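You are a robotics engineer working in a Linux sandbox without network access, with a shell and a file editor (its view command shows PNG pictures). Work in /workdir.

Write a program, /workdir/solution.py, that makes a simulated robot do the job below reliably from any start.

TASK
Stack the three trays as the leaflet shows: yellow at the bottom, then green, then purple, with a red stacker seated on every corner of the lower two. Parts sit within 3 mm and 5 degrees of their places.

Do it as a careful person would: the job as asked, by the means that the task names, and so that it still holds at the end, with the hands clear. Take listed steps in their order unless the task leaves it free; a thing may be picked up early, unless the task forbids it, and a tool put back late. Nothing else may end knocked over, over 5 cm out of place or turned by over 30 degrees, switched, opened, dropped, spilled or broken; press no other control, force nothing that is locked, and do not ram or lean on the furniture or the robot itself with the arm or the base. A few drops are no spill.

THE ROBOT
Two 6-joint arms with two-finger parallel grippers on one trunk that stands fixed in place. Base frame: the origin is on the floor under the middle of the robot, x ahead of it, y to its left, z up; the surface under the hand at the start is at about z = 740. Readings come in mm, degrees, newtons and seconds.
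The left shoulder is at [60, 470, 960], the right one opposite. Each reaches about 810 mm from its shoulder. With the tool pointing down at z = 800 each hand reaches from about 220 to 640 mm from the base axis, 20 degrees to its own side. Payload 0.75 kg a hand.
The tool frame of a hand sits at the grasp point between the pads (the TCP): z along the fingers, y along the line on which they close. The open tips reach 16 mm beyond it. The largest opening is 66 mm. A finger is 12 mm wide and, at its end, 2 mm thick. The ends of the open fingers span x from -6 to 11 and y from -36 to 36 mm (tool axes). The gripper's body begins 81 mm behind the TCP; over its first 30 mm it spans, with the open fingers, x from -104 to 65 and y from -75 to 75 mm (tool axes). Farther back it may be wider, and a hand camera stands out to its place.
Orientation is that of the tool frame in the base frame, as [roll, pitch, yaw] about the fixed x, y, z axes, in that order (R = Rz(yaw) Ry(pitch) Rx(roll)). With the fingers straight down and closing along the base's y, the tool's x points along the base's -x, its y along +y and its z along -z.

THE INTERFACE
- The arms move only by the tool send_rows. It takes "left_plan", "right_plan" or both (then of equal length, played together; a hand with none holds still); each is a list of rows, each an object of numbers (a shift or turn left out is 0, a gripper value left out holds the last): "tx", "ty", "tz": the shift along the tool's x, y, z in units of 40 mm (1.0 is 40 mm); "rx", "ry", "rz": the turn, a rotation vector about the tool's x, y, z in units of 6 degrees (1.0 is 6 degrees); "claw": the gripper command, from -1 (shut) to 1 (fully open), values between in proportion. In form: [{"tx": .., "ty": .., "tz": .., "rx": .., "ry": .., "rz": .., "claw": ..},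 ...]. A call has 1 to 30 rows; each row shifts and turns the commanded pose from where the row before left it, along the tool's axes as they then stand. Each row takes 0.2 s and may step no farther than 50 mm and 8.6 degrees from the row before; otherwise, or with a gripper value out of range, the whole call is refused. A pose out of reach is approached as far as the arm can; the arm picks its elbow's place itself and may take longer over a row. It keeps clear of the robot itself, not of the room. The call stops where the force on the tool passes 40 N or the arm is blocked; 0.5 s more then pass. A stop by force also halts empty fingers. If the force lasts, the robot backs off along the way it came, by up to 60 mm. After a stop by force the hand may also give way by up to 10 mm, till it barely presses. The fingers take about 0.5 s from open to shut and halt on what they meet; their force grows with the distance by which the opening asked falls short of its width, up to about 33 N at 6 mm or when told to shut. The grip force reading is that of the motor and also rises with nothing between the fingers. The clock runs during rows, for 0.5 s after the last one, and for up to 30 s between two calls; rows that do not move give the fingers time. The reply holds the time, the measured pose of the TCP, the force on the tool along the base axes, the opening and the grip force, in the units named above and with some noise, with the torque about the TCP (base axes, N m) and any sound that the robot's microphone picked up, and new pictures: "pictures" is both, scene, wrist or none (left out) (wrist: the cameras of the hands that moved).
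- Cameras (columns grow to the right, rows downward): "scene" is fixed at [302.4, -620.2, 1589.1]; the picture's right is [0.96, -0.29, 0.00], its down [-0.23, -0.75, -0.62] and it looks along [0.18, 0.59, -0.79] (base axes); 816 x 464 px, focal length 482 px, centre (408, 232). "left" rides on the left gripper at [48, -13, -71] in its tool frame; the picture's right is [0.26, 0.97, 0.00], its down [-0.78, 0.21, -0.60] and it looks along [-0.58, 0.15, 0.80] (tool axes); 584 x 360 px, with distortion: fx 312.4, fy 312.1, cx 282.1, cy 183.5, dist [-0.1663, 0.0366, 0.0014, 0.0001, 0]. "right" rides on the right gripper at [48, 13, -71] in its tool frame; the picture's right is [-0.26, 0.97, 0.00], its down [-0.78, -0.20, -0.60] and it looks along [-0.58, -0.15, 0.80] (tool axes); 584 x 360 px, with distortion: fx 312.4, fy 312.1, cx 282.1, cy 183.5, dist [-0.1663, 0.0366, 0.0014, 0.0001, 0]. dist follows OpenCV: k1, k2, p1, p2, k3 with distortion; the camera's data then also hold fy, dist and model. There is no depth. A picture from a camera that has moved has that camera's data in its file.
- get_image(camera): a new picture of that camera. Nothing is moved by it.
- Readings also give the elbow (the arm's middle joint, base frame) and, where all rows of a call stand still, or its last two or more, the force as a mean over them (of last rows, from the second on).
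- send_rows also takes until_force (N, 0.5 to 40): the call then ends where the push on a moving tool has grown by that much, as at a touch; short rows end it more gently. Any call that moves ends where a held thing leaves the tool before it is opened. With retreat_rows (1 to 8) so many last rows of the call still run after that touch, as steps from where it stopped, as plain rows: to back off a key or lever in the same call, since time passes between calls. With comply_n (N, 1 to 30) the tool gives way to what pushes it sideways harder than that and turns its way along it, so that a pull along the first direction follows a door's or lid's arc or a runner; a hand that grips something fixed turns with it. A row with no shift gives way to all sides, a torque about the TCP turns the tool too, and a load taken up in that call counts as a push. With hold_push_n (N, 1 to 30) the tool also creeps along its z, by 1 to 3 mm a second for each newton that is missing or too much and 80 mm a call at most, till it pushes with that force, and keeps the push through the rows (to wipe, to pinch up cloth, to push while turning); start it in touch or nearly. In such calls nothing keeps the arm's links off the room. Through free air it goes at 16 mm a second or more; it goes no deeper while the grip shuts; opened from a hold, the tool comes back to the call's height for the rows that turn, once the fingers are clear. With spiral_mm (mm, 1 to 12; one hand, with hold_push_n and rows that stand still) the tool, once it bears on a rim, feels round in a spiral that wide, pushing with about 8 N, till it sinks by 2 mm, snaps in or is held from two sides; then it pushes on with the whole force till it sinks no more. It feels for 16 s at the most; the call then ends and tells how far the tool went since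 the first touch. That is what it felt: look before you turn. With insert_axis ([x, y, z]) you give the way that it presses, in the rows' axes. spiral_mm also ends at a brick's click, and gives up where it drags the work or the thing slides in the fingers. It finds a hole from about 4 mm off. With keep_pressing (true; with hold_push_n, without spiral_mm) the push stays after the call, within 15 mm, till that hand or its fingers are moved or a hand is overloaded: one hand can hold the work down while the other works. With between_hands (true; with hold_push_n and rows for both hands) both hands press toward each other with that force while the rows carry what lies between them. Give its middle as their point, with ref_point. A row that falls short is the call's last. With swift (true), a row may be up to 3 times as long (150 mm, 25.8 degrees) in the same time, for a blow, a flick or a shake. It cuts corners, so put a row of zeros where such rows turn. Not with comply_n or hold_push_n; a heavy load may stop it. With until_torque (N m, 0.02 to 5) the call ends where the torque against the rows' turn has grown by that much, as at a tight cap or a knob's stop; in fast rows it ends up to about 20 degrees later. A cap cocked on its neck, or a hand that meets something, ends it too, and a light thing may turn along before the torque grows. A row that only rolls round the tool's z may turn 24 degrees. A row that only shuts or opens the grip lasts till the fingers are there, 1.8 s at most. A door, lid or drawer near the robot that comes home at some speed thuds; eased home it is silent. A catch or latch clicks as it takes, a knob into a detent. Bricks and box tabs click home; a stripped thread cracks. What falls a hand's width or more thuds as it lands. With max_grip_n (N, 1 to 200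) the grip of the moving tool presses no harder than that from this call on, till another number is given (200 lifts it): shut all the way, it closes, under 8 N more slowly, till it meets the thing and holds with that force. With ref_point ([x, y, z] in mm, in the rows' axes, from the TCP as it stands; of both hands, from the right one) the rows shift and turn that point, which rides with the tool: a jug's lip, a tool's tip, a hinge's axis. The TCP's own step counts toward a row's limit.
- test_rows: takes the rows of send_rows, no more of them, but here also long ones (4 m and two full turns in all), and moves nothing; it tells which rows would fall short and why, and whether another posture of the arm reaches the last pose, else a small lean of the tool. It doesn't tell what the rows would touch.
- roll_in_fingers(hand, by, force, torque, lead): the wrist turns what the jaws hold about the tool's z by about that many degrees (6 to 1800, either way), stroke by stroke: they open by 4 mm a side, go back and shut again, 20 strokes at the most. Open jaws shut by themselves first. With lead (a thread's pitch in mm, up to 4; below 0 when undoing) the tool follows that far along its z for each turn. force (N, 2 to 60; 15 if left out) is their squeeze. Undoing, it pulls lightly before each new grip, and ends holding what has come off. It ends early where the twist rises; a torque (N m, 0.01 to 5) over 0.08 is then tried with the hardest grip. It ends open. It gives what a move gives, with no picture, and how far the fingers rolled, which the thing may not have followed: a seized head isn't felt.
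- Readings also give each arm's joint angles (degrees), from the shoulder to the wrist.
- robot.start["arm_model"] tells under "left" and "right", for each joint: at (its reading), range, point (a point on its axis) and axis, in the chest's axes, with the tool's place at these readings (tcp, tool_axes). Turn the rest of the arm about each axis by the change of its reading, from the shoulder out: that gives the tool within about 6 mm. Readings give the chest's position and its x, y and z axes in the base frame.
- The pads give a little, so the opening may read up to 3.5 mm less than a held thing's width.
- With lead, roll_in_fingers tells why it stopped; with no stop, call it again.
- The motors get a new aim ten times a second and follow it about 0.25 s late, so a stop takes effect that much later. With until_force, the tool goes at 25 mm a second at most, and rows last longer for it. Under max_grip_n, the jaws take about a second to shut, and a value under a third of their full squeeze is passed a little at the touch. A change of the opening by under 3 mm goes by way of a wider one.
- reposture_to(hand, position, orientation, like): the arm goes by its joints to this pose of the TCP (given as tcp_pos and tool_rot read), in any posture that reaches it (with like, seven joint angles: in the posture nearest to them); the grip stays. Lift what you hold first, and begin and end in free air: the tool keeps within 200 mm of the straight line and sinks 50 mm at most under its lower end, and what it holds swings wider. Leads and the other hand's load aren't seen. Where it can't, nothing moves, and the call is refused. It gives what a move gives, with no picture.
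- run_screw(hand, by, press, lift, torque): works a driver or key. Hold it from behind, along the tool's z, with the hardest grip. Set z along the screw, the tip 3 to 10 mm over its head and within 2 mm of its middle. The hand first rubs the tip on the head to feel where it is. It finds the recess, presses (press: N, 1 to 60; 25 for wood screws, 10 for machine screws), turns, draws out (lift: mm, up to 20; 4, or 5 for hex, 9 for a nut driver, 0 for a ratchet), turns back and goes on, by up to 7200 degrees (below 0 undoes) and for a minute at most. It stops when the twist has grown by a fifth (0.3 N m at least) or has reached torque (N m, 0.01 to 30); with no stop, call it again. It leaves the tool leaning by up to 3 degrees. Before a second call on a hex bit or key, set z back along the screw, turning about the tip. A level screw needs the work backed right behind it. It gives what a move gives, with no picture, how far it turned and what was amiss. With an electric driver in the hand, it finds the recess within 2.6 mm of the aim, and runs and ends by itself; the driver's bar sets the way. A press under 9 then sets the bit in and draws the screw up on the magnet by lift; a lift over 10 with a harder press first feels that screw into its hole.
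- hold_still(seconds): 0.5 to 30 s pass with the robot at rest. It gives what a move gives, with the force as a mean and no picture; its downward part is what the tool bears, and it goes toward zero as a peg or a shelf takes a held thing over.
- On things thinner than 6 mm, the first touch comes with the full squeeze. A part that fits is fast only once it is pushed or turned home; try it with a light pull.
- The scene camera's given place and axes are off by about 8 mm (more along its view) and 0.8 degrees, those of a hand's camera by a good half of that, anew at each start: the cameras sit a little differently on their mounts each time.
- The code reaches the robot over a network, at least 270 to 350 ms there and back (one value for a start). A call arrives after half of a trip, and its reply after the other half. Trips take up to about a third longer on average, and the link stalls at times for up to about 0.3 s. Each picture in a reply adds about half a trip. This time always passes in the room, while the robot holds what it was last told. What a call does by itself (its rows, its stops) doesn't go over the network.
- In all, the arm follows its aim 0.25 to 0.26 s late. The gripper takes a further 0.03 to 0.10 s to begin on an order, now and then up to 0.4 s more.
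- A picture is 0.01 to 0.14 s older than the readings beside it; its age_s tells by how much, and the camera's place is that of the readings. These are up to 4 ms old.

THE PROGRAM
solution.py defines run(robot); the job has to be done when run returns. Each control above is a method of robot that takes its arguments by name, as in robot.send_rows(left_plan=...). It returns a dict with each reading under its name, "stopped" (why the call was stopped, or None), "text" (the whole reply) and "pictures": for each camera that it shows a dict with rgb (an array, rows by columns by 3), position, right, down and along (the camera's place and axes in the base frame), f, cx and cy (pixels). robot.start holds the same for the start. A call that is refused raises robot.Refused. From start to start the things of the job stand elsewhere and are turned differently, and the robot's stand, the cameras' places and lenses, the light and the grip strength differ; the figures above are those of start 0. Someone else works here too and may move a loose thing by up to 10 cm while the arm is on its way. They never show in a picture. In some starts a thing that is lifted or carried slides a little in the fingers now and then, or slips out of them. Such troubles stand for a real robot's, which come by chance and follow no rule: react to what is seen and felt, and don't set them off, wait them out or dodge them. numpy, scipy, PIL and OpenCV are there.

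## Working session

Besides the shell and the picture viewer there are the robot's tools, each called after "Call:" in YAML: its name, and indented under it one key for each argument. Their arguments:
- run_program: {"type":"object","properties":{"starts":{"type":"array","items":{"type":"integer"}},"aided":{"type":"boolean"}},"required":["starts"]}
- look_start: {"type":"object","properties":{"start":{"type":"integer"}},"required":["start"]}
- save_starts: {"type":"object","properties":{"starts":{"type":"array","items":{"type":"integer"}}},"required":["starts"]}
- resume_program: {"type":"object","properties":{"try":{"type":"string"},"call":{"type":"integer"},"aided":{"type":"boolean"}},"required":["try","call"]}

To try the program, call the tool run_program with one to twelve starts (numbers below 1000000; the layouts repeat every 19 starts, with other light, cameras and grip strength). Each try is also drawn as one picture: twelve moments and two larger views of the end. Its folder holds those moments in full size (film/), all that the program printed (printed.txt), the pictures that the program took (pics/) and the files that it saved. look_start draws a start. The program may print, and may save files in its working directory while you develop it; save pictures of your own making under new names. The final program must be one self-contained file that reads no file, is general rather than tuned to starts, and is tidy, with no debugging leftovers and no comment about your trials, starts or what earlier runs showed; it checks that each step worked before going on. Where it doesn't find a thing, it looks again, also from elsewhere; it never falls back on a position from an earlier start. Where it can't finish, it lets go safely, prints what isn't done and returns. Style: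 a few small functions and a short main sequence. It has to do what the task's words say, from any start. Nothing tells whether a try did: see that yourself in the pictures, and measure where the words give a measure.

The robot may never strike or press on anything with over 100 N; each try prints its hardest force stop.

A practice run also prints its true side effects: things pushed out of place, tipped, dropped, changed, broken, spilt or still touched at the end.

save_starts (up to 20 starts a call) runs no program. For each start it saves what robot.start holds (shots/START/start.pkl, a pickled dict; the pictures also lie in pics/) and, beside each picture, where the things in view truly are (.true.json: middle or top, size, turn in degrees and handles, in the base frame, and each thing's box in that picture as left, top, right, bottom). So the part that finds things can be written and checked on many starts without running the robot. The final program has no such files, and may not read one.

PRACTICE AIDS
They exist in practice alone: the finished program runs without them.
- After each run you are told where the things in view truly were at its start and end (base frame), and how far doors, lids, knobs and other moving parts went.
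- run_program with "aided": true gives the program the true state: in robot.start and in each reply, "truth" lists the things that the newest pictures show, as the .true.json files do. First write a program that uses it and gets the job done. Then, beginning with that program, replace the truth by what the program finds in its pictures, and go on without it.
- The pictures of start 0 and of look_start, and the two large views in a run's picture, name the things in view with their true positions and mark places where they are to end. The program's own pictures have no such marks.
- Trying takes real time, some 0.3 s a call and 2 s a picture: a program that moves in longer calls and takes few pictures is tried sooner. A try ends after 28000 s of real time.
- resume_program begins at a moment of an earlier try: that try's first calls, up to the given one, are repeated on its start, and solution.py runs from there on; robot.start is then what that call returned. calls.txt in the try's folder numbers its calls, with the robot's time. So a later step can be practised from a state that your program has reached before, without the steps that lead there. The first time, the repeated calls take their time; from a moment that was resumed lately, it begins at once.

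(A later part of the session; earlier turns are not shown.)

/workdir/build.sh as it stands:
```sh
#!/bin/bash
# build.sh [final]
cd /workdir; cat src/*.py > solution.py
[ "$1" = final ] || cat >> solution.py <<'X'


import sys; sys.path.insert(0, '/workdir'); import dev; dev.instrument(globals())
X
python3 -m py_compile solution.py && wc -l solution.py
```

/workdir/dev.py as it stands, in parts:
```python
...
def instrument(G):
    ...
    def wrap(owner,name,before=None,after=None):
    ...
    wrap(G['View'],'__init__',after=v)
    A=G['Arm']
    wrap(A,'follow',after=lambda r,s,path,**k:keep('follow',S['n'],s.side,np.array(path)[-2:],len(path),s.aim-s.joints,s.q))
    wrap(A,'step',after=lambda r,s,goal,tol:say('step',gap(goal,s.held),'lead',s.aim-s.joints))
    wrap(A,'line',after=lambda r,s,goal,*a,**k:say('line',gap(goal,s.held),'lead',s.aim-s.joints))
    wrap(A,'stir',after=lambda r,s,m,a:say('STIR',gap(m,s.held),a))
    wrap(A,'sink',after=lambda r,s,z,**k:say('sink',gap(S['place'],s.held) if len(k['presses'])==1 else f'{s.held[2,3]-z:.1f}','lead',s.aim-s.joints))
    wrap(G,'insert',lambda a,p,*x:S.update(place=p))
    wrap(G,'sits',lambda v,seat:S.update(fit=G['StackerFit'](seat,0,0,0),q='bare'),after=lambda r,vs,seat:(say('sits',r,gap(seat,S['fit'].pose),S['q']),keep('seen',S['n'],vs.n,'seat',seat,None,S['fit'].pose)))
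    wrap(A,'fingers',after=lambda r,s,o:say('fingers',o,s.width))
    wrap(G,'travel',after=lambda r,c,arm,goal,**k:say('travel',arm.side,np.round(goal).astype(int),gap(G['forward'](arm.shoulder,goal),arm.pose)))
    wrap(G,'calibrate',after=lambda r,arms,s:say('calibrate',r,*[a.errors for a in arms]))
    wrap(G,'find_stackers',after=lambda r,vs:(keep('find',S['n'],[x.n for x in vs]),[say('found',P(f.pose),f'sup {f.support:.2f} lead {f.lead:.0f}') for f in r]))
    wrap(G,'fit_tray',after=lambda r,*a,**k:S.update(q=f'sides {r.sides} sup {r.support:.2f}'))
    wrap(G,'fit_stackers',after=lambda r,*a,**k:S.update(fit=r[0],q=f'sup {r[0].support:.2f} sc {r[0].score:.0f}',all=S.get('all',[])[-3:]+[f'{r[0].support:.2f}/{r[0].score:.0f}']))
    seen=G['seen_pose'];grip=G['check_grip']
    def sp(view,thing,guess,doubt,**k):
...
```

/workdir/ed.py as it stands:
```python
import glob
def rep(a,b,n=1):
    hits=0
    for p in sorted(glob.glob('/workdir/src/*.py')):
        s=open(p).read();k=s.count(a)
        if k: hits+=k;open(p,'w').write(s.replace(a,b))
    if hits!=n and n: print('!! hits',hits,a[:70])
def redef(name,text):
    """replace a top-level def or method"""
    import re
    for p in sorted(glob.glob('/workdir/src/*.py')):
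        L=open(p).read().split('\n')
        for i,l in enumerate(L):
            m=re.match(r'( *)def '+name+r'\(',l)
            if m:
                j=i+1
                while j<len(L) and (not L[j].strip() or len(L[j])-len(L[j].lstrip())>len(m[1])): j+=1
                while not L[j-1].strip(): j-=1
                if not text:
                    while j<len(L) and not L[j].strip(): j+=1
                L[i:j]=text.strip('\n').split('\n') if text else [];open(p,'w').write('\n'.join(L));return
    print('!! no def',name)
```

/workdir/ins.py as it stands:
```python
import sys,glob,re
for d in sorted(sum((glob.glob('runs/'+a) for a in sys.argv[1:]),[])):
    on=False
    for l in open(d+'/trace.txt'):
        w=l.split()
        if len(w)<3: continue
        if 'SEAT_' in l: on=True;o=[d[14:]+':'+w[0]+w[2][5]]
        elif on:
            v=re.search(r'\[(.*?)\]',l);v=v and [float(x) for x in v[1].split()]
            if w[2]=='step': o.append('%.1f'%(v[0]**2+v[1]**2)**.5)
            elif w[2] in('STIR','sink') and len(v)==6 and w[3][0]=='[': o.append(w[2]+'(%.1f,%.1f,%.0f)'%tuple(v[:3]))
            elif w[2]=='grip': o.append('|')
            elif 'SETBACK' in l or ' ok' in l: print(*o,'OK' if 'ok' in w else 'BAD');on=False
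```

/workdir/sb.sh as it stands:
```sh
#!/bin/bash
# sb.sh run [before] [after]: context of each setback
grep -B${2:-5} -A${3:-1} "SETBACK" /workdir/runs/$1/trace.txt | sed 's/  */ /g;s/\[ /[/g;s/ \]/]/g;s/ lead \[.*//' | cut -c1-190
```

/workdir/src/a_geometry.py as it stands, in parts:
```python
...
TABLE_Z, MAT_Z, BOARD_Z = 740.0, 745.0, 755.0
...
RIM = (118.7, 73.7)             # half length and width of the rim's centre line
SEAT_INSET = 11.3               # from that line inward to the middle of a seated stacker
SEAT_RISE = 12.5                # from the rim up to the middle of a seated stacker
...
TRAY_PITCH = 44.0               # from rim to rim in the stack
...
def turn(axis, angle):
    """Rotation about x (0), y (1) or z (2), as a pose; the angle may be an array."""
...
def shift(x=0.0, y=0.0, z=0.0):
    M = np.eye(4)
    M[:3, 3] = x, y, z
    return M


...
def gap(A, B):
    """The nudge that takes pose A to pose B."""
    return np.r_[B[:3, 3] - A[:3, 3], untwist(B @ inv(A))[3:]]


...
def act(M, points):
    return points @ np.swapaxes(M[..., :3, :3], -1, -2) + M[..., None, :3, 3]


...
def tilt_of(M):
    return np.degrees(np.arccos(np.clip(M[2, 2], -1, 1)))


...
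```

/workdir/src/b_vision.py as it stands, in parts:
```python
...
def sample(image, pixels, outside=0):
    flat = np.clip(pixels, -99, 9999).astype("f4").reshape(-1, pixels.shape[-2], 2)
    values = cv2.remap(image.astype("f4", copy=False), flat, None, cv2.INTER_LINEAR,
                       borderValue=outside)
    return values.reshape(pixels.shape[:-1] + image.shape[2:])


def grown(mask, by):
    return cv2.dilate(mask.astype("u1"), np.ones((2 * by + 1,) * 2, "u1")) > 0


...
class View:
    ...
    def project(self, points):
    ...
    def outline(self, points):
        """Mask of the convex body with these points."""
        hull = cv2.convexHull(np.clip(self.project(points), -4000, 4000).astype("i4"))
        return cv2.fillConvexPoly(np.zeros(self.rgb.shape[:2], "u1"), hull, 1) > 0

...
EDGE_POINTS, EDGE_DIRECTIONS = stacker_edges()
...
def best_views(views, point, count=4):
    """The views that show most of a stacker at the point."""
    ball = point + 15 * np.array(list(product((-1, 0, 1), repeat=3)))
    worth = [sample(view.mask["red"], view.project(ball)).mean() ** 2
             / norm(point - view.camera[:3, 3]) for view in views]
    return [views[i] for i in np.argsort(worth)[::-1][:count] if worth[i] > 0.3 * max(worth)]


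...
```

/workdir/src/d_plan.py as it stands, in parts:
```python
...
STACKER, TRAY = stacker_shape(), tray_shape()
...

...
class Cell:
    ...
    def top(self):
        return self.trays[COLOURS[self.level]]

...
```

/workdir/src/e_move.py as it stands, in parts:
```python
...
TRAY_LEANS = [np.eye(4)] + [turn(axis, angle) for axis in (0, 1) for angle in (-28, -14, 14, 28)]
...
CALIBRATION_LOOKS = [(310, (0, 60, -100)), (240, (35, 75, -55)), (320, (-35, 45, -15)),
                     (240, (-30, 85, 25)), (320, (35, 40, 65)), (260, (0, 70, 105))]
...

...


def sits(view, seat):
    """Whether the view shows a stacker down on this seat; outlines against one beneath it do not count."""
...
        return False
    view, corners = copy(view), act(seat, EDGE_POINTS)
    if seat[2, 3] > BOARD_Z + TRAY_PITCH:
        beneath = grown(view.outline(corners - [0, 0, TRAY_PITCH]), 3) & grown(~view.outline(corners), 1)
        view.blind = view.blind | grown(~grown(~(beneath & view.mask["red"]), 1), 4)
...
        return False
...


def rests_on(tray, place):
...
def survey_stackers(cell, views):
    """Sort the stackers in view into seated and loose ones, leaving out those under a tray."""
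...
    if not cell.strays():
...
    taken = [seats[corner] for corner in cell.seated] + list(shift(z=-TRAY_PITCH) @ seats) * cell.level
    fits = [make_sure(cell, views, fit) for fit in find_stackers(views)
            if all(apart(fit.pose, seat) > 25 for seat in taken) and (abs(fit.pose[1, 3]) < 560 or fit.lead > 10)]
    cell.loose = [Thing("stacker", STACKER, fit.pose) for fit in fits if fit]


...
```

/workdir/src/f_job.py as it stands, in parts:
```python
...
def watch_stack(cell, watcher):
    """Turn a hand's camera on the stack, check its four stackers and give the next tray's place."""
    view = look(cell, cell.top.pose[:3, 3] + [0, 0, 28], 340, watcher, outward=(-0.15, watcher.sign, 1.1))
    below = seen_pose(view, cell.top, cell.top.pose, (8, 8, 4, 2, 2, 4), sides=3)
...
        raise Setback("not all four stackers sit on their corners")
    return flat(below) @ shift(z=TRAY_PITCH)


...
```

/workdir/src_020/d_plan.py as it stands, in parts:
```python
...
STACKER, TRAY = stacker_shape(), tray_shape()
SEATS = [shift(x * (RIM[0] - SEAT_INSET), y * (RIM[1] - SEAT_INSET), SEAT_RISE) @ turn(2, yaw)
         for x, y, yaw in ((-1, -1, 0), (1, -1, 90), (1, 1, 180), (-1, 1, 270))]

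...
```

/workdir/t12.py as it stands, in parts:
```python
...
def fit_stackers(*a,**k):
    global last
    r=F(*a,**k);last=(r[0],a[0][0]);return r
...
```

View /workdir/v/a.png

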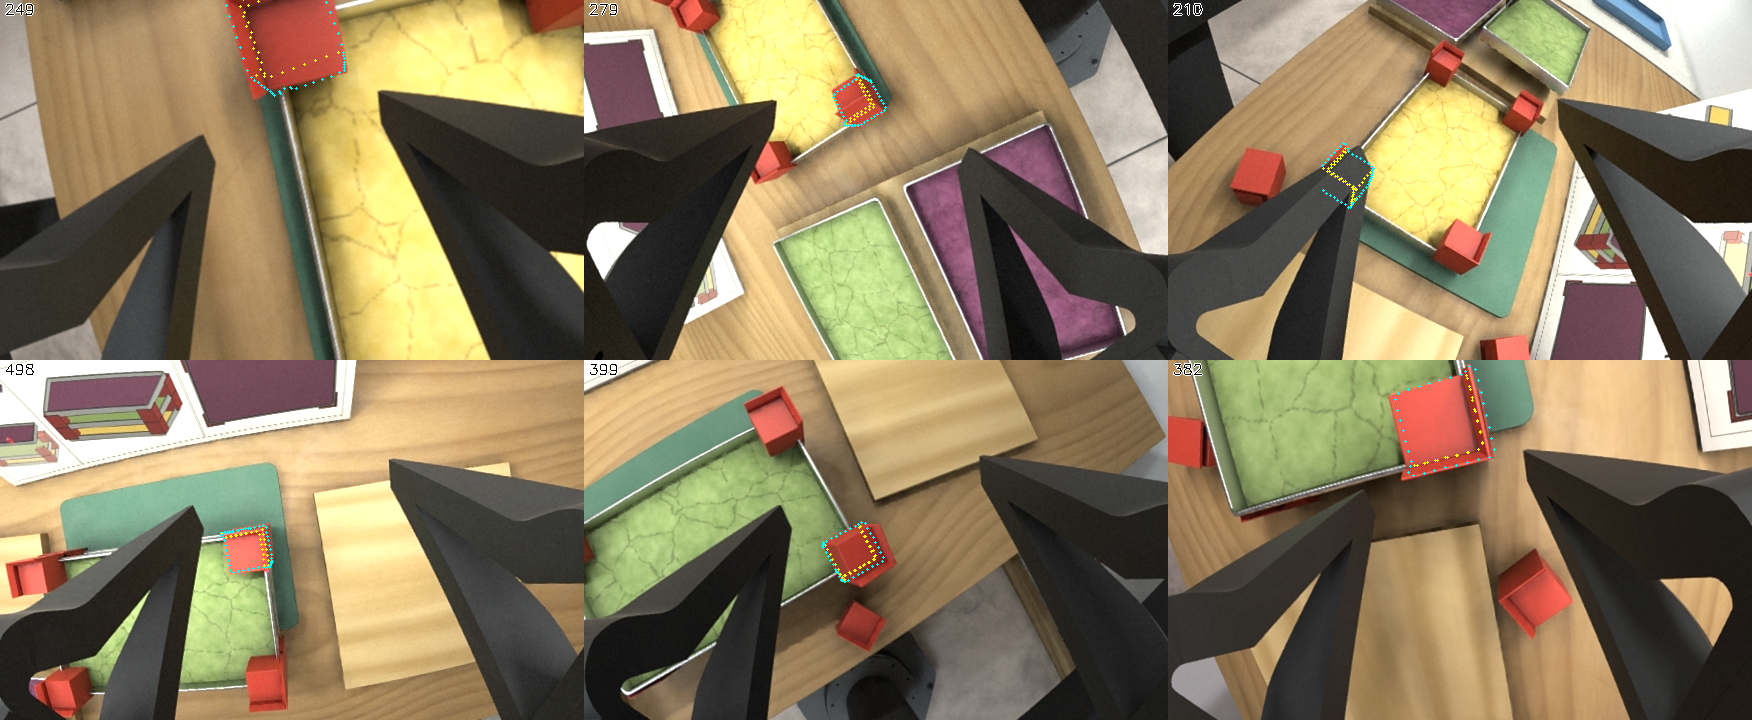

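```bash
cd /workdir && cat > e1.py <<'X'
from ed import *
redef('sits','''
def covered(view, mask, pose):
    """The share of a stacker's core that the mask covers."""
    return sample(mask, view.project(act(pose, 0.8 * STACKER.balls[:, :3])), 1).mean()


def sits(view, seat):
    """Whether the view shows a stacker down on this seat; outlines against one beneath it do not count."""
    if covered(view, view.mask["red"] | view.blind, seat) < 0.8:
        return False
    view, corners = copy(view), act(seat, EDGE_POINTS)
    if seat[2, 3] > BOARD_Z + TRAY_PITCH:
        beneath = grown(view.outline(corners - [0, 0, TRAY_PITCH]), 3) & grown(~view.outline(corners), 1)
        view.blind = view.blind | grown(~grown(~(beneath & view.mask["red"]), 1), 4)
    tipped = fit_stackers([view], seat @ TIPPINGS, (6, 4, 3, 2), (3, 3, 3, 6, 6, 4))[0]
    level = fit_stackers([view], [seat], (6, 4, 3, 2), (2, 2, 0.4, 0.4, 0.4, 2))[0]
    if tipped.score > level.score + 20 and tilt_of(tipped.pose) > 13:
        return False
    return level.support > 0.35 and (abs(gap(level.pose, seat)) < (4, 4, 3, 4, 4, 5)).all()
''')
rep('''CALIBRATION_LOOKS = [''','''TIPPINGS = np.array([shift(-11, -11, -17) @ turn(2, yaw) @ turn(1, angle) @ turn(2, -yaw) @ shift(11, 11, 22)
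                     for yaw in (0, 45, 90) for angle in (-20, 20)])
CALIBRATION_LOOKS = [''')
rep('''        cell.seated = {corner for corner, seat in enumerate(seats)
                       if any(sits(view, seat) for view in best_views(views, seat[:3, 3], 3))}
''','''        votes = [[sits(view, seat) for view in best_views(views, seat[:3, 3], 3)] for seat in seats]
        cell.seated = {corner for corner, ayes in enumerate(votes) if sum(ayes) > 0.4 * len(ayes)}
''')
rep('''    if not all(sits(view, below @ seat) for seat in SEATS):''','''    if not all(sits(view, seat) for seat in below @ SEATS if covered(view, view.blind, seat) < 0.4):''')
rep('''SEATS = [shift(x * (RIM[0] - SEAT_INSET), y * (RIM[1] - SEAT_INSET), SEAT_RISE) @ turn(2, yaw)
         for x, y, yaw in ((-1, -1, 0), (1, -1, 90), (1, 1, 180), (-1, 1, 270))]''','''SEATS = np.array([shift(x * (RIM[0] - SEAT_INSET), y * (RIM[1] - SEAT_INSET), SEAT_RISE) @ turn(2, yaw)
                  for x, y, yaw in ((-1, -1, 0), (1, -1, 90), (1, 1, 180), (-1, 1, 270))])''')
rep("seats = [cell.top.pose @ seat for seat in SEATS]","seats = cell.top.pose @ SEATS")
rep("[shift(z=-TRAY_PITCH) @ seat for seat in seats] * cell.level","list(shift(z=-TRAY_PITCH) @ seats) * cell.level")
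X
grep -c "TIPPINGS" src/e_move.py; python3 e1.py; 
python3 - <<'X'
s=open('/workdir/dev.py').read()
s=s.replace("wrap(G,'sits',after=","wrap(G,'sits',lambda v,seat:S.update(fit=G['StackerFit'](seat,0,0,0),q='bare'),after=")
open('/workdir/dev.py','w').write(s)
X
./build.sh; python3 t11.py '020*'; timeout 500 python3 t4.py 1 0 3 7 10 15 17
```

```text
0
1452 solution.py
184 184 [[0.01 0.  ]
 [0.05 0.  ]
 [0.07 0.01]]
22 20_start1 249 0 2.3 0.0 0.03 False
22 20_start1 279 0 1.0 0.03 0.02 False
20 20_start16 399 1 1.2 0.06 0.39 False
0 20_start2 199 0 0.7 0.03 0.07 True
0 15 0.6s r32>32!(c68,j52) r0>0l22>22(c16,j60) r22>22(c16,j58) r0>0l22>22(c16,j43) r22>22(c16,j41) T l8>8(c29,j59) r0>0l22>22(c16,j56) r22>22(c16,j55) r11>11l22>22(c16,j38) r22>22(c16,j37) T l16>16(c52,j51)
3 17 0.6s l0>0(c37,j59) r0>0l22>22(c16,j52) r22>22(c16,j56) r0>0l11>11(c26,j51) r22>22(c16,j40) T l0>0(c37,j57) r0>0l11>11(c26,j56) r11>11(c26,j57) r11>11l11>11(c26,j46) r0>0r45>45r11>11(c26,j51) T l8>8(c44,j48)
7 14 0.5s r0>0(c37,j61) r0>0l22>22(c16,j57) r22>22(c16,j52) r34>34(c9,j63) r22>22(c16,j56) T l8>8(c44,j57) r0>0l22>22(c16,j53) r22>22(c16,j45) r0>0l11>11(c26,j51) r22>22(c16,j31) T l8>8(c29,j54)
10 16 0.6s r8>8(c44,j57) r22>22(c16,j53) r0>0l22>22(c16,j57) r0>0l11>11(c26,j52) r11>11(c26,j51) T l8>8(c44,j54) r22>22(c16,j49) r0>0l11>11(c26,j56) r11>11l11>11(c26,j48) r47>34r11>11(c26,j48) T l8>8(c44,j52)
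15 18 0.5s r16>16(c52,j54) r22>22(c16,j56) r0>0l34>34(c9,j58) r45>45(c13,j37) r36>22l11>11(c26,j57) T l16>16(c52,j55) r11>11r45>45(c13,j44) r0>0l45>45(c13,j52) r11>11r45>45(c13,j35) r0>0l34>56l11>11(c26,j53) T l16>16(c52,j52)
17 16 0.6s l8>8(c44,j55) r22>22(c16,j54) r0>0l22>22(c16,j49) r11>11(c26,j49) r34>34(c9,j61) T l0>0(c37,j58) r22>22(c16,j51) r11>11l22>22(c16,j47) r34>56r11>11(c26,j45) r11>11!l34>56l11>11(c26,j33) T l8>8(c44,j48)
```

Call:
run_program:
  starts: [19,22,23,25,26,28,34,36]
  aided: true

```text
start 19: the program ran to its end; ended at 676 s after 355 calls; force stops 0; side effects: none; picture: runs/021_start19/film.png
truly, at the start (base frame, mm): egg tray middle [539.0, -68.0, 755.0], turned -166.0 degrees; pea soup tray middle [614.0, 280.0, 765.0], turned -99.0 degrees; berry puree tray middle [440.0, 308.0, 765.0], turned -99.0 degrees; corner stacker middle [356.0, -290.0, 761.0], turned -38.0 degrees; corner stacker middle [518.0, -349.0, 776.0], turned 131.0 degrees; corner stacker middle [460.0, -403.0, 776.0], turned 78.0 degrees; corner stacker middle [538.0, -280.0, 776.0], turned -163.0 degrees; corner stacker middle [581.0, -418.0, 776.0], turned 107.0 degrees; corner stacker middle [607.0, -259.0, 776.0], turned -73.0 degrees; corner stacker middle [648.0, -307.0, 776.0], turned -49.0 degrees; corner stacker middle [668.0, -386.0, 776.0], turned -119.0 degrees; stacker board middle [560.0, -349.0, 747.0], turned -73.0 degrees; green mat middle [568.0, -24.0, 742.0], turned -92.0 degrees; tray board middle [527.0, 294.0, 747.0], turned -99.0 degrees
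truly, at the end (base frame, mm): egg tray middle [519.0, -3.0, 755.0], turned -92.0 degrees; pea soup tray middle [518.0, -2.0, 799.0], turned -92.0 degrees; berry puree tray middle [518.0, -3.0, 843.0], turned -92.0 degrees; corner stacker middle [577.0, -112.0, 821.0], turned 88.0 degrees; corner stacker middle [453.0, -109.0, 777.0], turned -2.0 degrees; corner stacker middle [460.0, 107.0, 777.0], turned -92.0 degrees; corner stacker middle [585.0, 102.0, 777.0], turned 178.0 degrees; corner stacker middle [459.0, 107.0, 821.0], turned -92.0 degrees; corner stacker middle [452.0, -108.0, 821.0], turned -2.0 degrees; corner stacker middle [584.0, 103.0, 821.0], turned 178.0 degrees; tray board middle [527.0, 294.0, 747.0], turned -99.0 degrees; stacker board middle [560.0, -349.0, 747.0], turned -73.0 degrees; green mat middle [568.0, -24.0, 742.0], turned -92.0 degrees
The trays are stacked.
t 676.0 calls 355

start 22: the program ran to its end; ended at 671 s after 361 calls; force stops 0; side effects: none; picture: runs/021_start22/film.png
truly, at the start (base frame, mm): egg tray middle [514.0, 77.0, 755.0], turned -178.0 degrees; pea soup tray middle [580.0, 367.0, 765.0], turned -92.0 degrees; berry puree tray middle [404.0, 396.0, 765.0], turned 86.0 degrees; corner stacker middle [341.0, -101.0, 761.0], turned 123.0 degrees; corner stacker middle [333.0, -269.0, 776.0], turned 84.0 degrees; corner stacker middle [395.0, -305.0, 776.0], turned -174.0 degrees; corner stacker middle [417.0, -171.0, 776.0], turned -91.0 degrees; corner stacker middle [447.0, -326.0, 776.0], turned 88.0 degrees; corner stacker middle [474.0, -144.0, 776.0], turned 10.0 degrees; corner stacker middle [472.0, -231.0, 776.0], turned 103.0 degrees; corner stacker middle [614.0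, -276.0, 757.0], turned -165.0 degrees; green mat middle [513.0, 38.0, 742.0], turned -97.0 degrees; stacker board middle [449.0, -254.0, 747.0], turned -92.0 degrees; tray board middle [493.0, 369.0, 747.0], turned -92.0 degrees
truly, at the end (base frame, mm): egg tray middle [484.0, 9.0, 755.0], turned -95.0 degrees; pea soup tray middle [484.0, 10.0, 799.0], turned -95.0 degrees; berry puree tray middle [483.0, 11.0, 843.0], turned 85.0 degrees; corner stacker middle [555.0, 111.0, 777.0], turned 175.0 degrees; corner stacker middle [412.0, -92.0, 821.0], turned -5.0 degrees; corner stacker middle [536.0, -102.0, 821.0], turned 85.0 degrees; corner stacker middle [413.0, -93.0, 777.0], turned -5.0 degrees; corner stacker middle [555.0, 112.0, 821.0], turned 175.0 degrees; corner stacker middle [537.0, -103.0, 777.0], turned 85.0 degrees; corner stacker middle [431.0, 122.0, 777.0], turned -95.0 degrees; corner stacker middle [430.0, 123.0, 821.0], turned -95.0 degrees; stacker board middle [449.0, -254.0, 747.0], turned -92.0 degrees; tray board middle [493.0, 369.0, 747.0], turned -92.0 degrees; green mat middle [513.0, 38.0, 742.0], turned -97.0 degrees
The trays are stacked.
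t 671.3 calls 361

start 23: the program ran to its end; ended at 733 s after 407 calls; force stops 0; side effects: none; picture: runs/021_start23/film.png
truly, at the start (base frame, mm): egg tray middle [524.0, -35.0, 755.0], turned 164.0 degrees; pea soup tray middle [570.0, 268.0, 765.0], turned -91.0 degrees; berry puree tray middle [394.0, 270.0, 765.0], turned -91.0 degrees; corner stacker middle [460.0, -197.0, 767.0], turned -152.0 degrees; corner stacker middle [411.0, -352.0, 776.0], turned -20.0 degrees; corner stacker middle [317.0, -412.0, 761.0], turned 98.0 degrees; corner stacker middle [497.0, -278.0, 776.0], turned -175.0 degrees; corner stacker middle [525.0, -407.0, 776.0], turned 94.0 degrees; corner stacker middle [590.0, -178.0, 760.0], turned 161.0 degrees; corner stacker middle [595.0, -333.0, 776.0], turned -176.0 degrees; corner stacker middle [571.0, -500.0, 757.0], turned 137.0 degrees; stacker board middle [521.0, -335.0, 747.0], turned -86.0 degrees; green mat middle [548.0, -18.0, 742.0], turned -89.0 degrees; tray board middle [482.0, 269.0, 747.0], turned -91.0 degrees
truly, at the end (base frame, mm): egg tray middle [502.0, 2.0, 755.0], turned 91.0 degrees; pea soup tray middle [501.0, 3.0, 799.0], turned -89.0 degrees; berry puree tray middle [501.0, 3.0, 843.0], turned -89.0 degrees; corner stacker middle [566.0, -103.0, 821.0], turned 92.0 degrees; corner stacker middle [567.0, -104.0, 777.0], turned 92.0 degrees; corner stacker middle [561.0, 112.0, 821.0], turned -179.0 degrees; corner stacker middle [442.0, -107.0, 777.0], turned 1.0 degrees; corner stacker middle [562.0, 111.0, 777.0], turned -179.0 degrees; corner stacker middle [441.0, -106.0, 821.0], turned 1.0 degrees; corner stacker middle [437.0, 108.0, 777.0],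 turned -89.0 degrees; corner stacker middle [436.0, 109.0, 821.0], turned -89.0 degrees; tray board middle [482.0, 269.0, 747.0], turned -91.0 degrees; stacker board middle [521.0, -335.0, 747.0], turned -86.0 degrees; green mat middle [548.0, -18.0, 742.0], turned -89.0 degrees
The trays are stacked.
t 733.0 calls 407

start 25: the program ran to its end; ended at 1329 s after 723 calls; force stops 0; side effects: none; picture: runs/021_start25/film.png
truly, at the start (base frame, mm): egg tray middle [501.0, -82.0, 755.0], turned 15.0 degrees; pea soup tray middle [554.0, 250.0, 765.0], turned -91.0 degrees; berry puree tray middle [362.0, 217.0, 765.0], turned 78.0 degrees; corner stacker middle [300.0, -304.0, 757.0], turned -13.0 degrees; corner stacker middle [400.0, -336.0, 776.0], turned 3.0 degrees; corner stacker middle [415.0, -495.0, 761.0], turned -179.0 degrees; corner stacker middle [469.0, -280.0, 776.0], turned -61.0 degrees; corner stacker middle [473.0, -353.0, 776.0], turned 113.0 degrees; corner stacker middle [625.0, -235.0, 757.0], turned -134.0 degrees; corner stacker middle [544.0, -328.0, 776.0], turned 3.0 degrees; corner stacker middle [616.0, -395.0, 769.0], turned 56.0 degrees; green mat middle [511.0, -45.0, 742.0], turned -86.0 degrees; stacker board middle [472.0, -331.0, 747.0], turned -87.0 degrees; tray board middle [466.0, 252.0, 747.0], turned -91.0 degrees
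truly, at the end (base frame, mm): egg tray middle [487.0, -28.0, 755.0], turned -85.0 degrees; pea soup tray middle [486.0, -27.0, 799.0], turned -85.0 degrees; berry puree tray middle [485.0, -26.0, 843.0], turned 95.0 degrees; corner stacker middle [414.0, 76.0, 821.0], turned -85.0 degrees; corner stacker middle [433.0, -140.0, 777.0], turned 5.0 degrees; corner stacker middle [415.0, 75.0, 777.0], turned -85.0 degrees; corner stacker middle [432.0, -139.0, 821.0], turned 5.0 degrees; corner stacker middle [540.0, 85.0, 777.0], turned -175.0 degrees; stacker board middle [472.0, -331.0, 747.0], turned -87.0 degrees; tray board middle [466.0, 252.0, 747.0], turned -91.0 degrees; green mat middle [513.0, -44.0, 742.0], turned -86.0 degrees
Setback: the yellow tray is not where it should be
Setback: stopped in row 10 (left hand): the held thing left the tool; the commanded pose is now the measured one
Setback: stopped in row 11 (left hand): the held thing left the tool; the commanded pose is now the measured one
The trays are stacked.
t 1328.6 calls 723

start 26: the program ran to its end; ended at 728 s after 398 calls; force stops 0; side effects: none; picture: runs/021_start26/film.png
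truly, at the start (base frame, mm): egg tray middle [472.0, -96.0, 755.0], turned 171.0 degrees; pea soup tray middle [568.0, 298.0, 765.0], turned -85.0 degrees; berry puree tray middle [384.0, 355.0, 765.0], turned 100.0 degrees; corner stacker middle [414.0, -253.0, 776.0], turned -90.0 degrees; corner stacker middle [414.0, -318.0, 776.0], turned 99.0 degrees; corner stacker middle [461.0, -479.0, 761.0], turned -103.0 degrees; corner stacker middle [489.0, -225.0, 776.0], turned -176.0 degrees; corner stacker middle [486.0, -397.0, 776.0], turned 90.0 degrees; corner stacker middle [576.0, -230.0, 776.0], turned -128.0 degrees; corner stacker middle [561.0, -306.0, 776.0], turned 85.0 degrees; corner stacker middle [664.0, -363.0, 761.0], turned -108.0 degrees; stacker board middle [486.0, -325.0, 747.0], turned -90.0 degrees; green mat middle [509.0, -42.0, 742.0], turned -98.0 degrees
truly, at the end (base frame, mm): egg tray middle [483.0, -22.0, 755.0], turned 85.0 degrees; pea soup tray middle [482.0, -23.0, 799.0], turned -95.0 degrees; berry puree tray middle [482.0, -22.0, 843.0], turned -95.0 degrees; corner stacker middle [411.0, -124.0, 777.0], turned -5.0 degrees; corner stacker middle [535.0, -135.0, 821.0], turned 86.0 degrees; corner stacker middle [552.0, 80.0, 821.0], turned 175.0 degrees; corner stacker middle [410.0, -125.0, 821.0], turned -5.0 degrees; corner stacker middle [428.0, 90.0, 821.0], turned -95.0 degrees; corner stacker middle [554.0, 80.0, 777.0], turned 175.0 degrees; corner stacker middle [429.0, 91.0, 777.0], turned -95.0 degrees; stacker board middle [486.0, -325.0, 747.0], turned -90.0 degrees; tray board middle [481.0, 290.0, 747.0], turned -85.0 degrees; green mat middle [508.0, -42.0, 742.0], turned -98.0 degrees
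Setback: the stacker is not where it should be
Setback: a stacker is missing
The trays are stacked.
t 728.2 calls 398

start 28: the program ran to its end; ended at 642 s after 356 calls; force stops 0; side effects: none; picture: runs/021_start28/film.png
truly, at the start (base frame, mm): egg tray middle [525.0, 54.0, 755.0], turned 73.0 degrees; pea soup tray middle [652.0, 419.0, 764.0], turned -1.0 degrees; berry puree tray middle [375.0, 416.0, 765.0], turned 84.0 degrees; corner stacker middle [340.0, -140.0, 761.0], turned 135.0 degrees; corner stacker middle [342.0, -222.0, 761.0], turned 55.0 degrees; corner stacker middle [429.0, -301.0, 776.0], turned 5.0 degrees; corner stacker middle [512.0, -159.0, 776.0], turned 174.0 degrees; corner stacker middle [511.0, -247.0, 776.0], turned 12.0 degrees; corner stacker middle [561.0, -144.0, 776.0], turned -11.0 degrees; corner stacker middle [575.0, -238.0, 776.0], turned -6.0 degrees; corner stacker middle [568.0, -309.0, 776.0], turned -96.0 degrees; stacker board middle [504.0, -230.0, 747.0], turned -96.0 degrees; green mat middle [534.0, 66.0, 742.0], turned -96.0 degrees; tray board middle [478.0, 395.0, 747.0], turned -94.0 degrees
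truly, at the end (base frame, mm): egg tray middle [500.0, 42.0, 755.0], turned 87.0 degrees; pea soup tray middle [499.0, 42.0, 799.0], turned -93.0 degrees; berry puree tray middle [499.0, 43.0, 843.0], turned -93.0 degrees; corner stacker middle [443.0, 153.0, 821.0], turned -93.0 degrees; corner stacker middle [555.0, -69.0, 777.0], turned 87.0 degrees; corner stacker middle [431.0, -61.0, 821.0], turned -3.0 degrees; corner stacker middle [444.0, 153.0, 777.0], turned -93.0 degrees; corner stacker middle [431.0, -62.0, 777.0], turned -3.0 degrees; tray board middle [478.0, 395.0, 747.0], turned -94.0 degrees; stacker board middle [504.0, -230.0, 747.0], turned -96.0 degrees; green mat middle [534.0, 66.0, 742.0], turned -96.0 degrees
The trays are stacked.
t 642.0 calls 356

start 34: the program ran to its end; ended at 984 s after 534 calls; force stops 0; side effects: none; picture: runs/021_start34/film.png
truly, at the start (base frame, mm): egg tray middle [552.0, -38.0, 755.0], turned -87.0 degrees; pea soup tray middle [561.0, 244.0, 765.0], turned -93.0 degrees; berry puree tray middle [396.0, 283.0, 765.0], turned -96.0 degrees; corner stacker middle [378.0, -315.0, 776.0], turned -74.0 degrees; corner stacker middle [349.0, -452.0, 757.0], turned -60.0 degrees; corner stacker middle [379.0, -495.0, 767.0], turned 142.0 degrees; corner stacker middle [448.0, -198.0, 757.0], turned -29.0 degrees; corner stacker middle [470.0, -509.0, 757.0], turned 152.0 degrees; corner stacker middle [643.0, -338.0, 757.0], turned 109.0 degrees; corner stacker middle [554.0, -366.0, 776.0], turned 46.0 degrees; corner stacker middle [677.0, -472.0, 757.0], turned -132.0 degrees; stacker board middle [491.0, -353.0, 747.0], turned -82.0 degrees; green mat middle [552.0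, -38.0, 742.0], turned -87.0 degrees; tray board middle [483.0, 274.0, 747.0], turned -96.0 degrees
truly, at the end (base frame, mm): egg tray middle [505.0, -18.0, 755.0], turned -87.0 degrees; pea soup tray middle [504.0, -18.0, 799.0], turned -87.0 degrees; berry puree tray middle [503.0, -18.0, 843.0], turned -87.0 degrees; corner stacker middle [573.0, -122.0, 777.0], turned 93.0 degrees; corner stacker middle [572.0, -122.0, 821.0], turned 93.0 degrees; corner stacker middle [448.0, -129.0, 777.0], turned 3.0 degrees; corner stacker middle [435.0, 86.0, 821.0], turned -86.0 degrees; corner stacker middle [447.0, -129.0, 821.0], turned 3.0 degrees; corner stacker middle [560.0, 93.0, 821.0], turned -177.0 degrees; corner stacker middle [561.0, 93.0, 777.0], turned -177.0 degrees; corner stacker middle [436.0, 86.0, 777.0], turned -87.0 degrees; tray board middle [483.0, 274.0, 747.0], turned -96.0 degrees; stacker board middle [491.0, -353.0, 747.0], turned -82.0 degrees; green mat middle [552.0, -38.0, 742.0], turned -87.0 degrees
Setback: the stacker is not where it should be
Setback: the stacker does not go onto the rim
The trays are stacked.
t 983.8 calls 534

start 36: the program ran to its end; ended at 735 s after 392 calls; force stops 0; side effects: none; picture: runs/021_start36/film.png
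truly, at the start (base frame, mm): egg tray middle [468.0, 24.0, 755.0], turned -88.0 degrees; pea soup tray middle [514.0, 393.0, 765.0], turned -86.0 degrees; berry puree tray middle [343.0, 323.0, 765.0], turned -83.0 degrees; corner stacker middle [378.0, -138.0, 757.0], turned 35.0 degrees; corner stacker middle [285.0, -264.0, 761.0], turned -139.0 degrees; corner stacker middle [436.0, -303.0, 776.0], turned -43.0 degrees; corner stacker middle [488.0, -231.0, 776.0], turned 98.0 degrees; corner stacker middle [436.0, -445.0, 757.0], turned -20.0 degrees; corner stacker middle [515.0, -157.0, 761.0], turned -174.0 degrees; corner stacker middle [575.0, -272.0, 776.0], turned -168.0 degrees; corner stacker middle [573.0, -374.0, 776.0], turned 62.0 degrees; green mat middle [468.0, 24.0, 742.0], turned -88.0 degrees; stacker board middle [471.0, -291.0, 747.0], turned -91.0 degrees; tray board middle [430.0, 334.0, 747.0], turned -83.0 degrees
truly, at the end (base frame, mm): egg tray middle [466.0, 24.0, 755.0], turned -88.0 degrees; pea soup tray middle [465.0, 24.0, 799.0], turned -88.0 degrees; berry puree tray middle [464.0, 24.0, 843.0], turned -88.0 degrees; corner stacker middle [400.0, 130.0, 777.0], turned -88.0 degrees; corner stacker middle [406.0, -85.0, 777.0], turned 2.0 degrees; corner stacker middle [531.0, -82.0, 777.0], turned 91.0 degrees; corner stacker middle [399.0, 130.0, 821.0], turned -88.0 degrees; corner stacker middle [405.0, -85.0, 821.0], turned 1.0 degrees; corner stacker middle [530.0, -81.0, 821.0], turned 91.0 degrees; tray board middle [430.0, 334.0, 747.0], turned -83.0 degrees; stacker board middle [471.0, -291.0, 747.0], turned -91.0 degrees; green mat middle [468.0, 24.0, 742.0], turned -88.0 degrees
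Setback: the green tray is not where it should be
The trays are stacked.
t 734.8 calls 392
```

```bash
cd /workdir && cp -r src src_021; for s in 25 26 34 36; do echo "== $s"; ./sb.sh 021_start$s 5 1; done; python3 ins.py '021*' | tail -30
```

```text
== 25
 103 197.7 set_down ok
 104 201.4 travel right [54 42 47 -24 77 -127] [-0.8 -0.2 0.3 0.2 -0. -0.1]
 105 202.5 seen yellow tray [497.7 -20.5 773.7] y-86.3 t2.3 [4.7 2.5 8.7 2.3 0.3 -0.3] sides 4 sup 0.90 | err [4.7 -2.1 -6.3] y-86.0 t9
 105 202.5 PICK right yellow tray [497.7 -20.5 773.7] y-86.3 t2.3 tool [424.1 -23. 779.9] y-86.3 t177.7 to [493. -23. 765.] y-86.0 t0.0 True
 106 206.3 travel right [50 52 48 2 78 -44] [-2.2 -1.4 -4. -0.7 0.4 -0.2]
 107 207.4 SETBACK the yellow tray is not where it should be
 107 207.4 seen yellow tray None sides 2 sup 0.47 
--
 321 594.7 seen yellow tray [492.2 -29.6 765.3] y-85.3 t0.5 [-3.5 -0.8 0.5 -0.3 0.6 0.5] sides 4 sup 0.99 | err [5.1 -2.7 0.3] y-85.0 t0
 321 594.7 sits True [-0.4 0.3 0. 0. 0.1 -0.2] sup 0.79 sc 11
 321 594.7 sits True [-0.8 -1.3 0. 0.2 -0.1 -0.4] sup 0.77 sc 14
 321 594.7 sits True [0.5 1. 0. 0.1 -0.1 -0.5] sup 0.75 sc 9
 322 597.8 STOPPED stopped in row 10 (left hand): the held thing left the tool; the commanded pose is now the measured one
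 323 598.9 SETBACK stopped in row 10 (left hand): the held thing left the tool; the commanded pose is now the measured one
 323 598.9 RECOVER
--
 429 791.9 sits True [-0.1 0.9 0.1 0. 0. -0.7] sup 0.78 sc 8
 429 791.9 sits True [-0.6 -1.3 0. 0.2 -0.1 -0.2] sup 0.78 sc 8
 429 791.9 sits True [0.1 -0.3 0. 0.3 -0. -0.4] sup 0.71 sc 6
 429 791.9 sits True [0.5 1.3 0.1 0.1 -0.1 -0.8] sup 0.77 sc 12
 430 795.3 STOPPED stopped in row 11 (left hand): the held thing left the tool; the commanded pose is now the measured one
 431 796.3 SETBACK stopped in row 11 (left hand): the held thing left the tool; the commanded pose is now the measured one
 431 796.3 RECOVER
== 26
 221 415.3 seen green tray [480.5 -24.5 809.8] y85.1 t0.4 [0.1 -0.3 -0.1 0.3 -0. -0.2] sides 4 sup 1.00 | err [-2.5 -1.4 0.8] y-95.0 t0
 221 415.3 sits True [0.1 0.2 0.5 0.1 0.5 -0.2] sup 0.70 sc 25
 221 415.3 seat_stacker ok
 221 415.3 PICK right stacker [570.7 -233. 777.] y-127.3 t1.7 tool [571. -232.4 785.4] y-127.0 t167.4 to [345. 41. 761.5] y-120.0 t0.0 False
 222 420.3 travel right [22 38 74 6 56 -33] [-2.3 -0.9 -1.5 0. 0.6 0.3]
 223 421.3 SETBACK the stacker is not where it should be
 223 421.3 seen stacker None sup 0.07 sc -180 
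--
 316 587.8 fingers 50 50.4
 317 589.8 line [0.6 -0.3 -1. -0.1 -0.1 0.1]
 318 590.8 seen green tray [478.2 -23.9 809.9] y85.1 t0.4 [-1.6 -0.6 -0. 0.1 -0. -0.2] sides 3 sup 1.00 | err [-3.8 -0.9 0.9] y-95.0 t0
 318 590.8 sits True [-0.7 -0.5 0.5 0.1 0.4 -0.1] sup 0.87 sc 19
 318 590.8 seat_stacker ok
 318 590.8 SETBACK a stacker is missing
 318 590.8 RECOVER
 323 596.1 fingers 50.4 50.4
 323 596.1 SETBACK a pose is out of the right arm's reach
 323 596.1 recover ok
== 34
 78 152.6 set_down ok
 79 156.5 travel right [54 44 43 -24 74 -137] [1. -0.1 0.5 0.2 -0.1 0.]
 80 157.5 seen yellow tray [506.9 -15.2 764.4] y93.5 t0.1 [-2.1 -4.2 -0.6 -0.1 -0.1 -0.5] sides 4 sup 0.96 | err [-5.1 1.8 -0.6] y-87.0 t0
 80 157.5 PICK right stacker [374.7 -314.7 776.7] y-74.3 t1.4 tool [379.9 -313.4 783.2] y-163.8 t158.0 to [575.8 -118.5 777.2] y93.5 t0.1 True
 81 164.3 travel right [23 30 93 4 79 6] [-0. 0.6 0.7 0.2 -0. 0.]
 82 165.4 SETBACK the stacker is not where it should be
 82 165.4 seen stacker None sup 0.00 sc -212 
--
 364 665.7 sink [1.7 0.4 9.2 1. -0.4 -0.5]
 365 668.8 STIR [1.7 -0.1 9. 1. -0.4 -0.2] 1.5
 366 671.8 STIR [1.1 -0.5 8.8 1.6 -0.4 -0.7] 2.5
 367 673.3 sink [0.8 -0.5 8.7 1.6 -0.5 -0.5]
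 368 675.1 line [-1.3 -2. -3.9 -0.7 1. 0.]
 368 675.1 SETBACK the stacker does not go onto the rim
 368 675.1 RECOVER
== 36
 179 340.4 sits True [-0.6 0.7 0.1 0. 0. 0.1] sup 0.83 sc 7
 179 340.4 sits True [-0.4 -1.3 0. 0.1 -0.1 -0.4] sup 0.85 sc 16
 180 344.8 travel left [-53 49 52 0 79 35] [0.5 0.7 -1.4 0.3 0.5 0.1]
 181 345.9 seen green tray [468.8 27.7 846.5] y92.6 t1.7 [-0.3 -1. -0.3 -0.2 1.2 0.3] sides 4 sup 0.82 | err [2.5 4.7 0.5] y-88.0 t2
 182 347.8 line [-0.1 -1.1 -0.1 0.2 -0.2 -0.]
 183 348.8 SETBACK the green tray is not where it should be
 183 348.8 seen green tray None sides 3 sup 0.58 
28:148S | | 1.3 1.5 1.5 1.4 0.6 sink(-1.7,-1.9,2) OK
28:186S | | 1.4 1.4 1.0 0.7 sink(-1.6,1.7,10) STIR(-1.4,0.5,2) OK
28:210T 1.5 1.3 1.0 0.7 sink(-1.8,1.7,2) OK
28:233S | | 2.0 1.3 1.0 0.8 1.5 0.6 sink(-1.0,-0.2,5) sink(-0.6,-0.1,2) OK
28:271S | | sink(2.4,-0.2,11) STIR(-1.0,-1.2,2) OK
28:290S | | sink(-0.3,-0.1,2) OK
28:323S | | 0.1 sink(-1.8,1.2,2) OK
28:343T sink(-0.7,0.6,2) OK
34:131S | | 0.9 1.0 1.1 0.9 0.4 sink(-0.9,-0.7,10) STIR(-1.1,-0.8,2) OK
34:171S | | 0.4 sink(-0.7,-0.1,4) sink(-0.8,-0.2,2) OK
34:191S | | 1.6 1.6 1.1 1.2 2.2 2.5 0.9 sink(-1.5,-1.7,5) sink(-2.0,-1.8,2) OK
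34:234S | | 0.6 1.1 1.3 1.5 0.7 sink(-0.4,0.3,4) sink(-0.8,0.6,2) OK
34:257T 1.4 1.0 1.1 1.0 2.1 0.4 sink(0.1,0.9,5) sink(-0.1,1.4,1) OK
34:281S | | 0.5 sink(0.8,-0.0,10) STIR(2.2,0.6,10) STIR(-0.1,-2.7,2) OK
34:315S | | 2.0 0.8 2.0 1.8 1.2 0.6 0.6 sink(0.5,1.0,9) STIR(1.1,0.4,9) STIR(2.0,-1.4,8) sink(1.9,-1.4,8) | | 0.5 sink(1.7,-0.6,9) STIR(2.3,-1.3,9) STIR(1.2,-0.2,8) sink(1.1,-0.3,8) | | 2.6 2.1 0.2 sink(0.3,-0.3,11) STIR(1.5,1.2,9) STIR(0.9,0.6,9) sink(0.5,0.5,9) | | 1.7 1.0 0.8 1.4 0.6 0.5 sink(1.7,0.4,9) STIR(1.7,-0.1,9) STIR(1.1,-0.5,9) sink(0.8,-0.5,9) BAD
34:424S | | 2.7 1.1 0.4 sink(0.5,0.0,7) STIR(0.7,-0.0,4) sink(0.2,0.3,3) OK
34:459S | | sink(-1.0,-0.5,2) OK
34:491S | | 2.9 1.7 0.8 0.9 1.1 0.9 0.8 sink(-0.5,1.0,6) sink(-0.5,1.3,2) OK
34:519T 0.1 1.1 0.9 sink(-1.7,1.0,2) OK
36:86S | | sink(-0.8,-0.9,6) sink(-0.9,-0.7,2) OK
36:117S | | sink(-0.8,-0.5,4) sink(-1.4,-0.4,1) OK
36:133S | | 0.7 1.1 0.9 0.8 0.9 0.7 0.5 sink(-0.9,-1.1,5) sink(-1.2,-1.1,4) OK
36:158S | | sink(-0.5,0.1,4) sink(-0.9,0.3,1) OK
36:177T BAD
36:239T 3.1 2.5 0.8 sink(-0.2,1.3,3) OK
36:262S | | 2.0 1.7 0.7 0.7 1.4 0.8 0.9 sink(-0.6,-0.1,6) sink(-0.6,-0.2,3) OK
36:300S | | 1.7 1.1 1.0 0.9 1.3 1.1 1.0 sink(0.7,0.2,9) STIR(-0.6,0.2,2) OK
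36:324S | | 2.3 1.8 0.5 sink(-1.0,-1.6,4) sink(-1.0,-1.6,2) OK
36:359S | | 0.3 sink(-0.8,0.4,5) sink(-1.4,0.9,2) OK
36:380T sink(-2.1,0.5,1) OK
```

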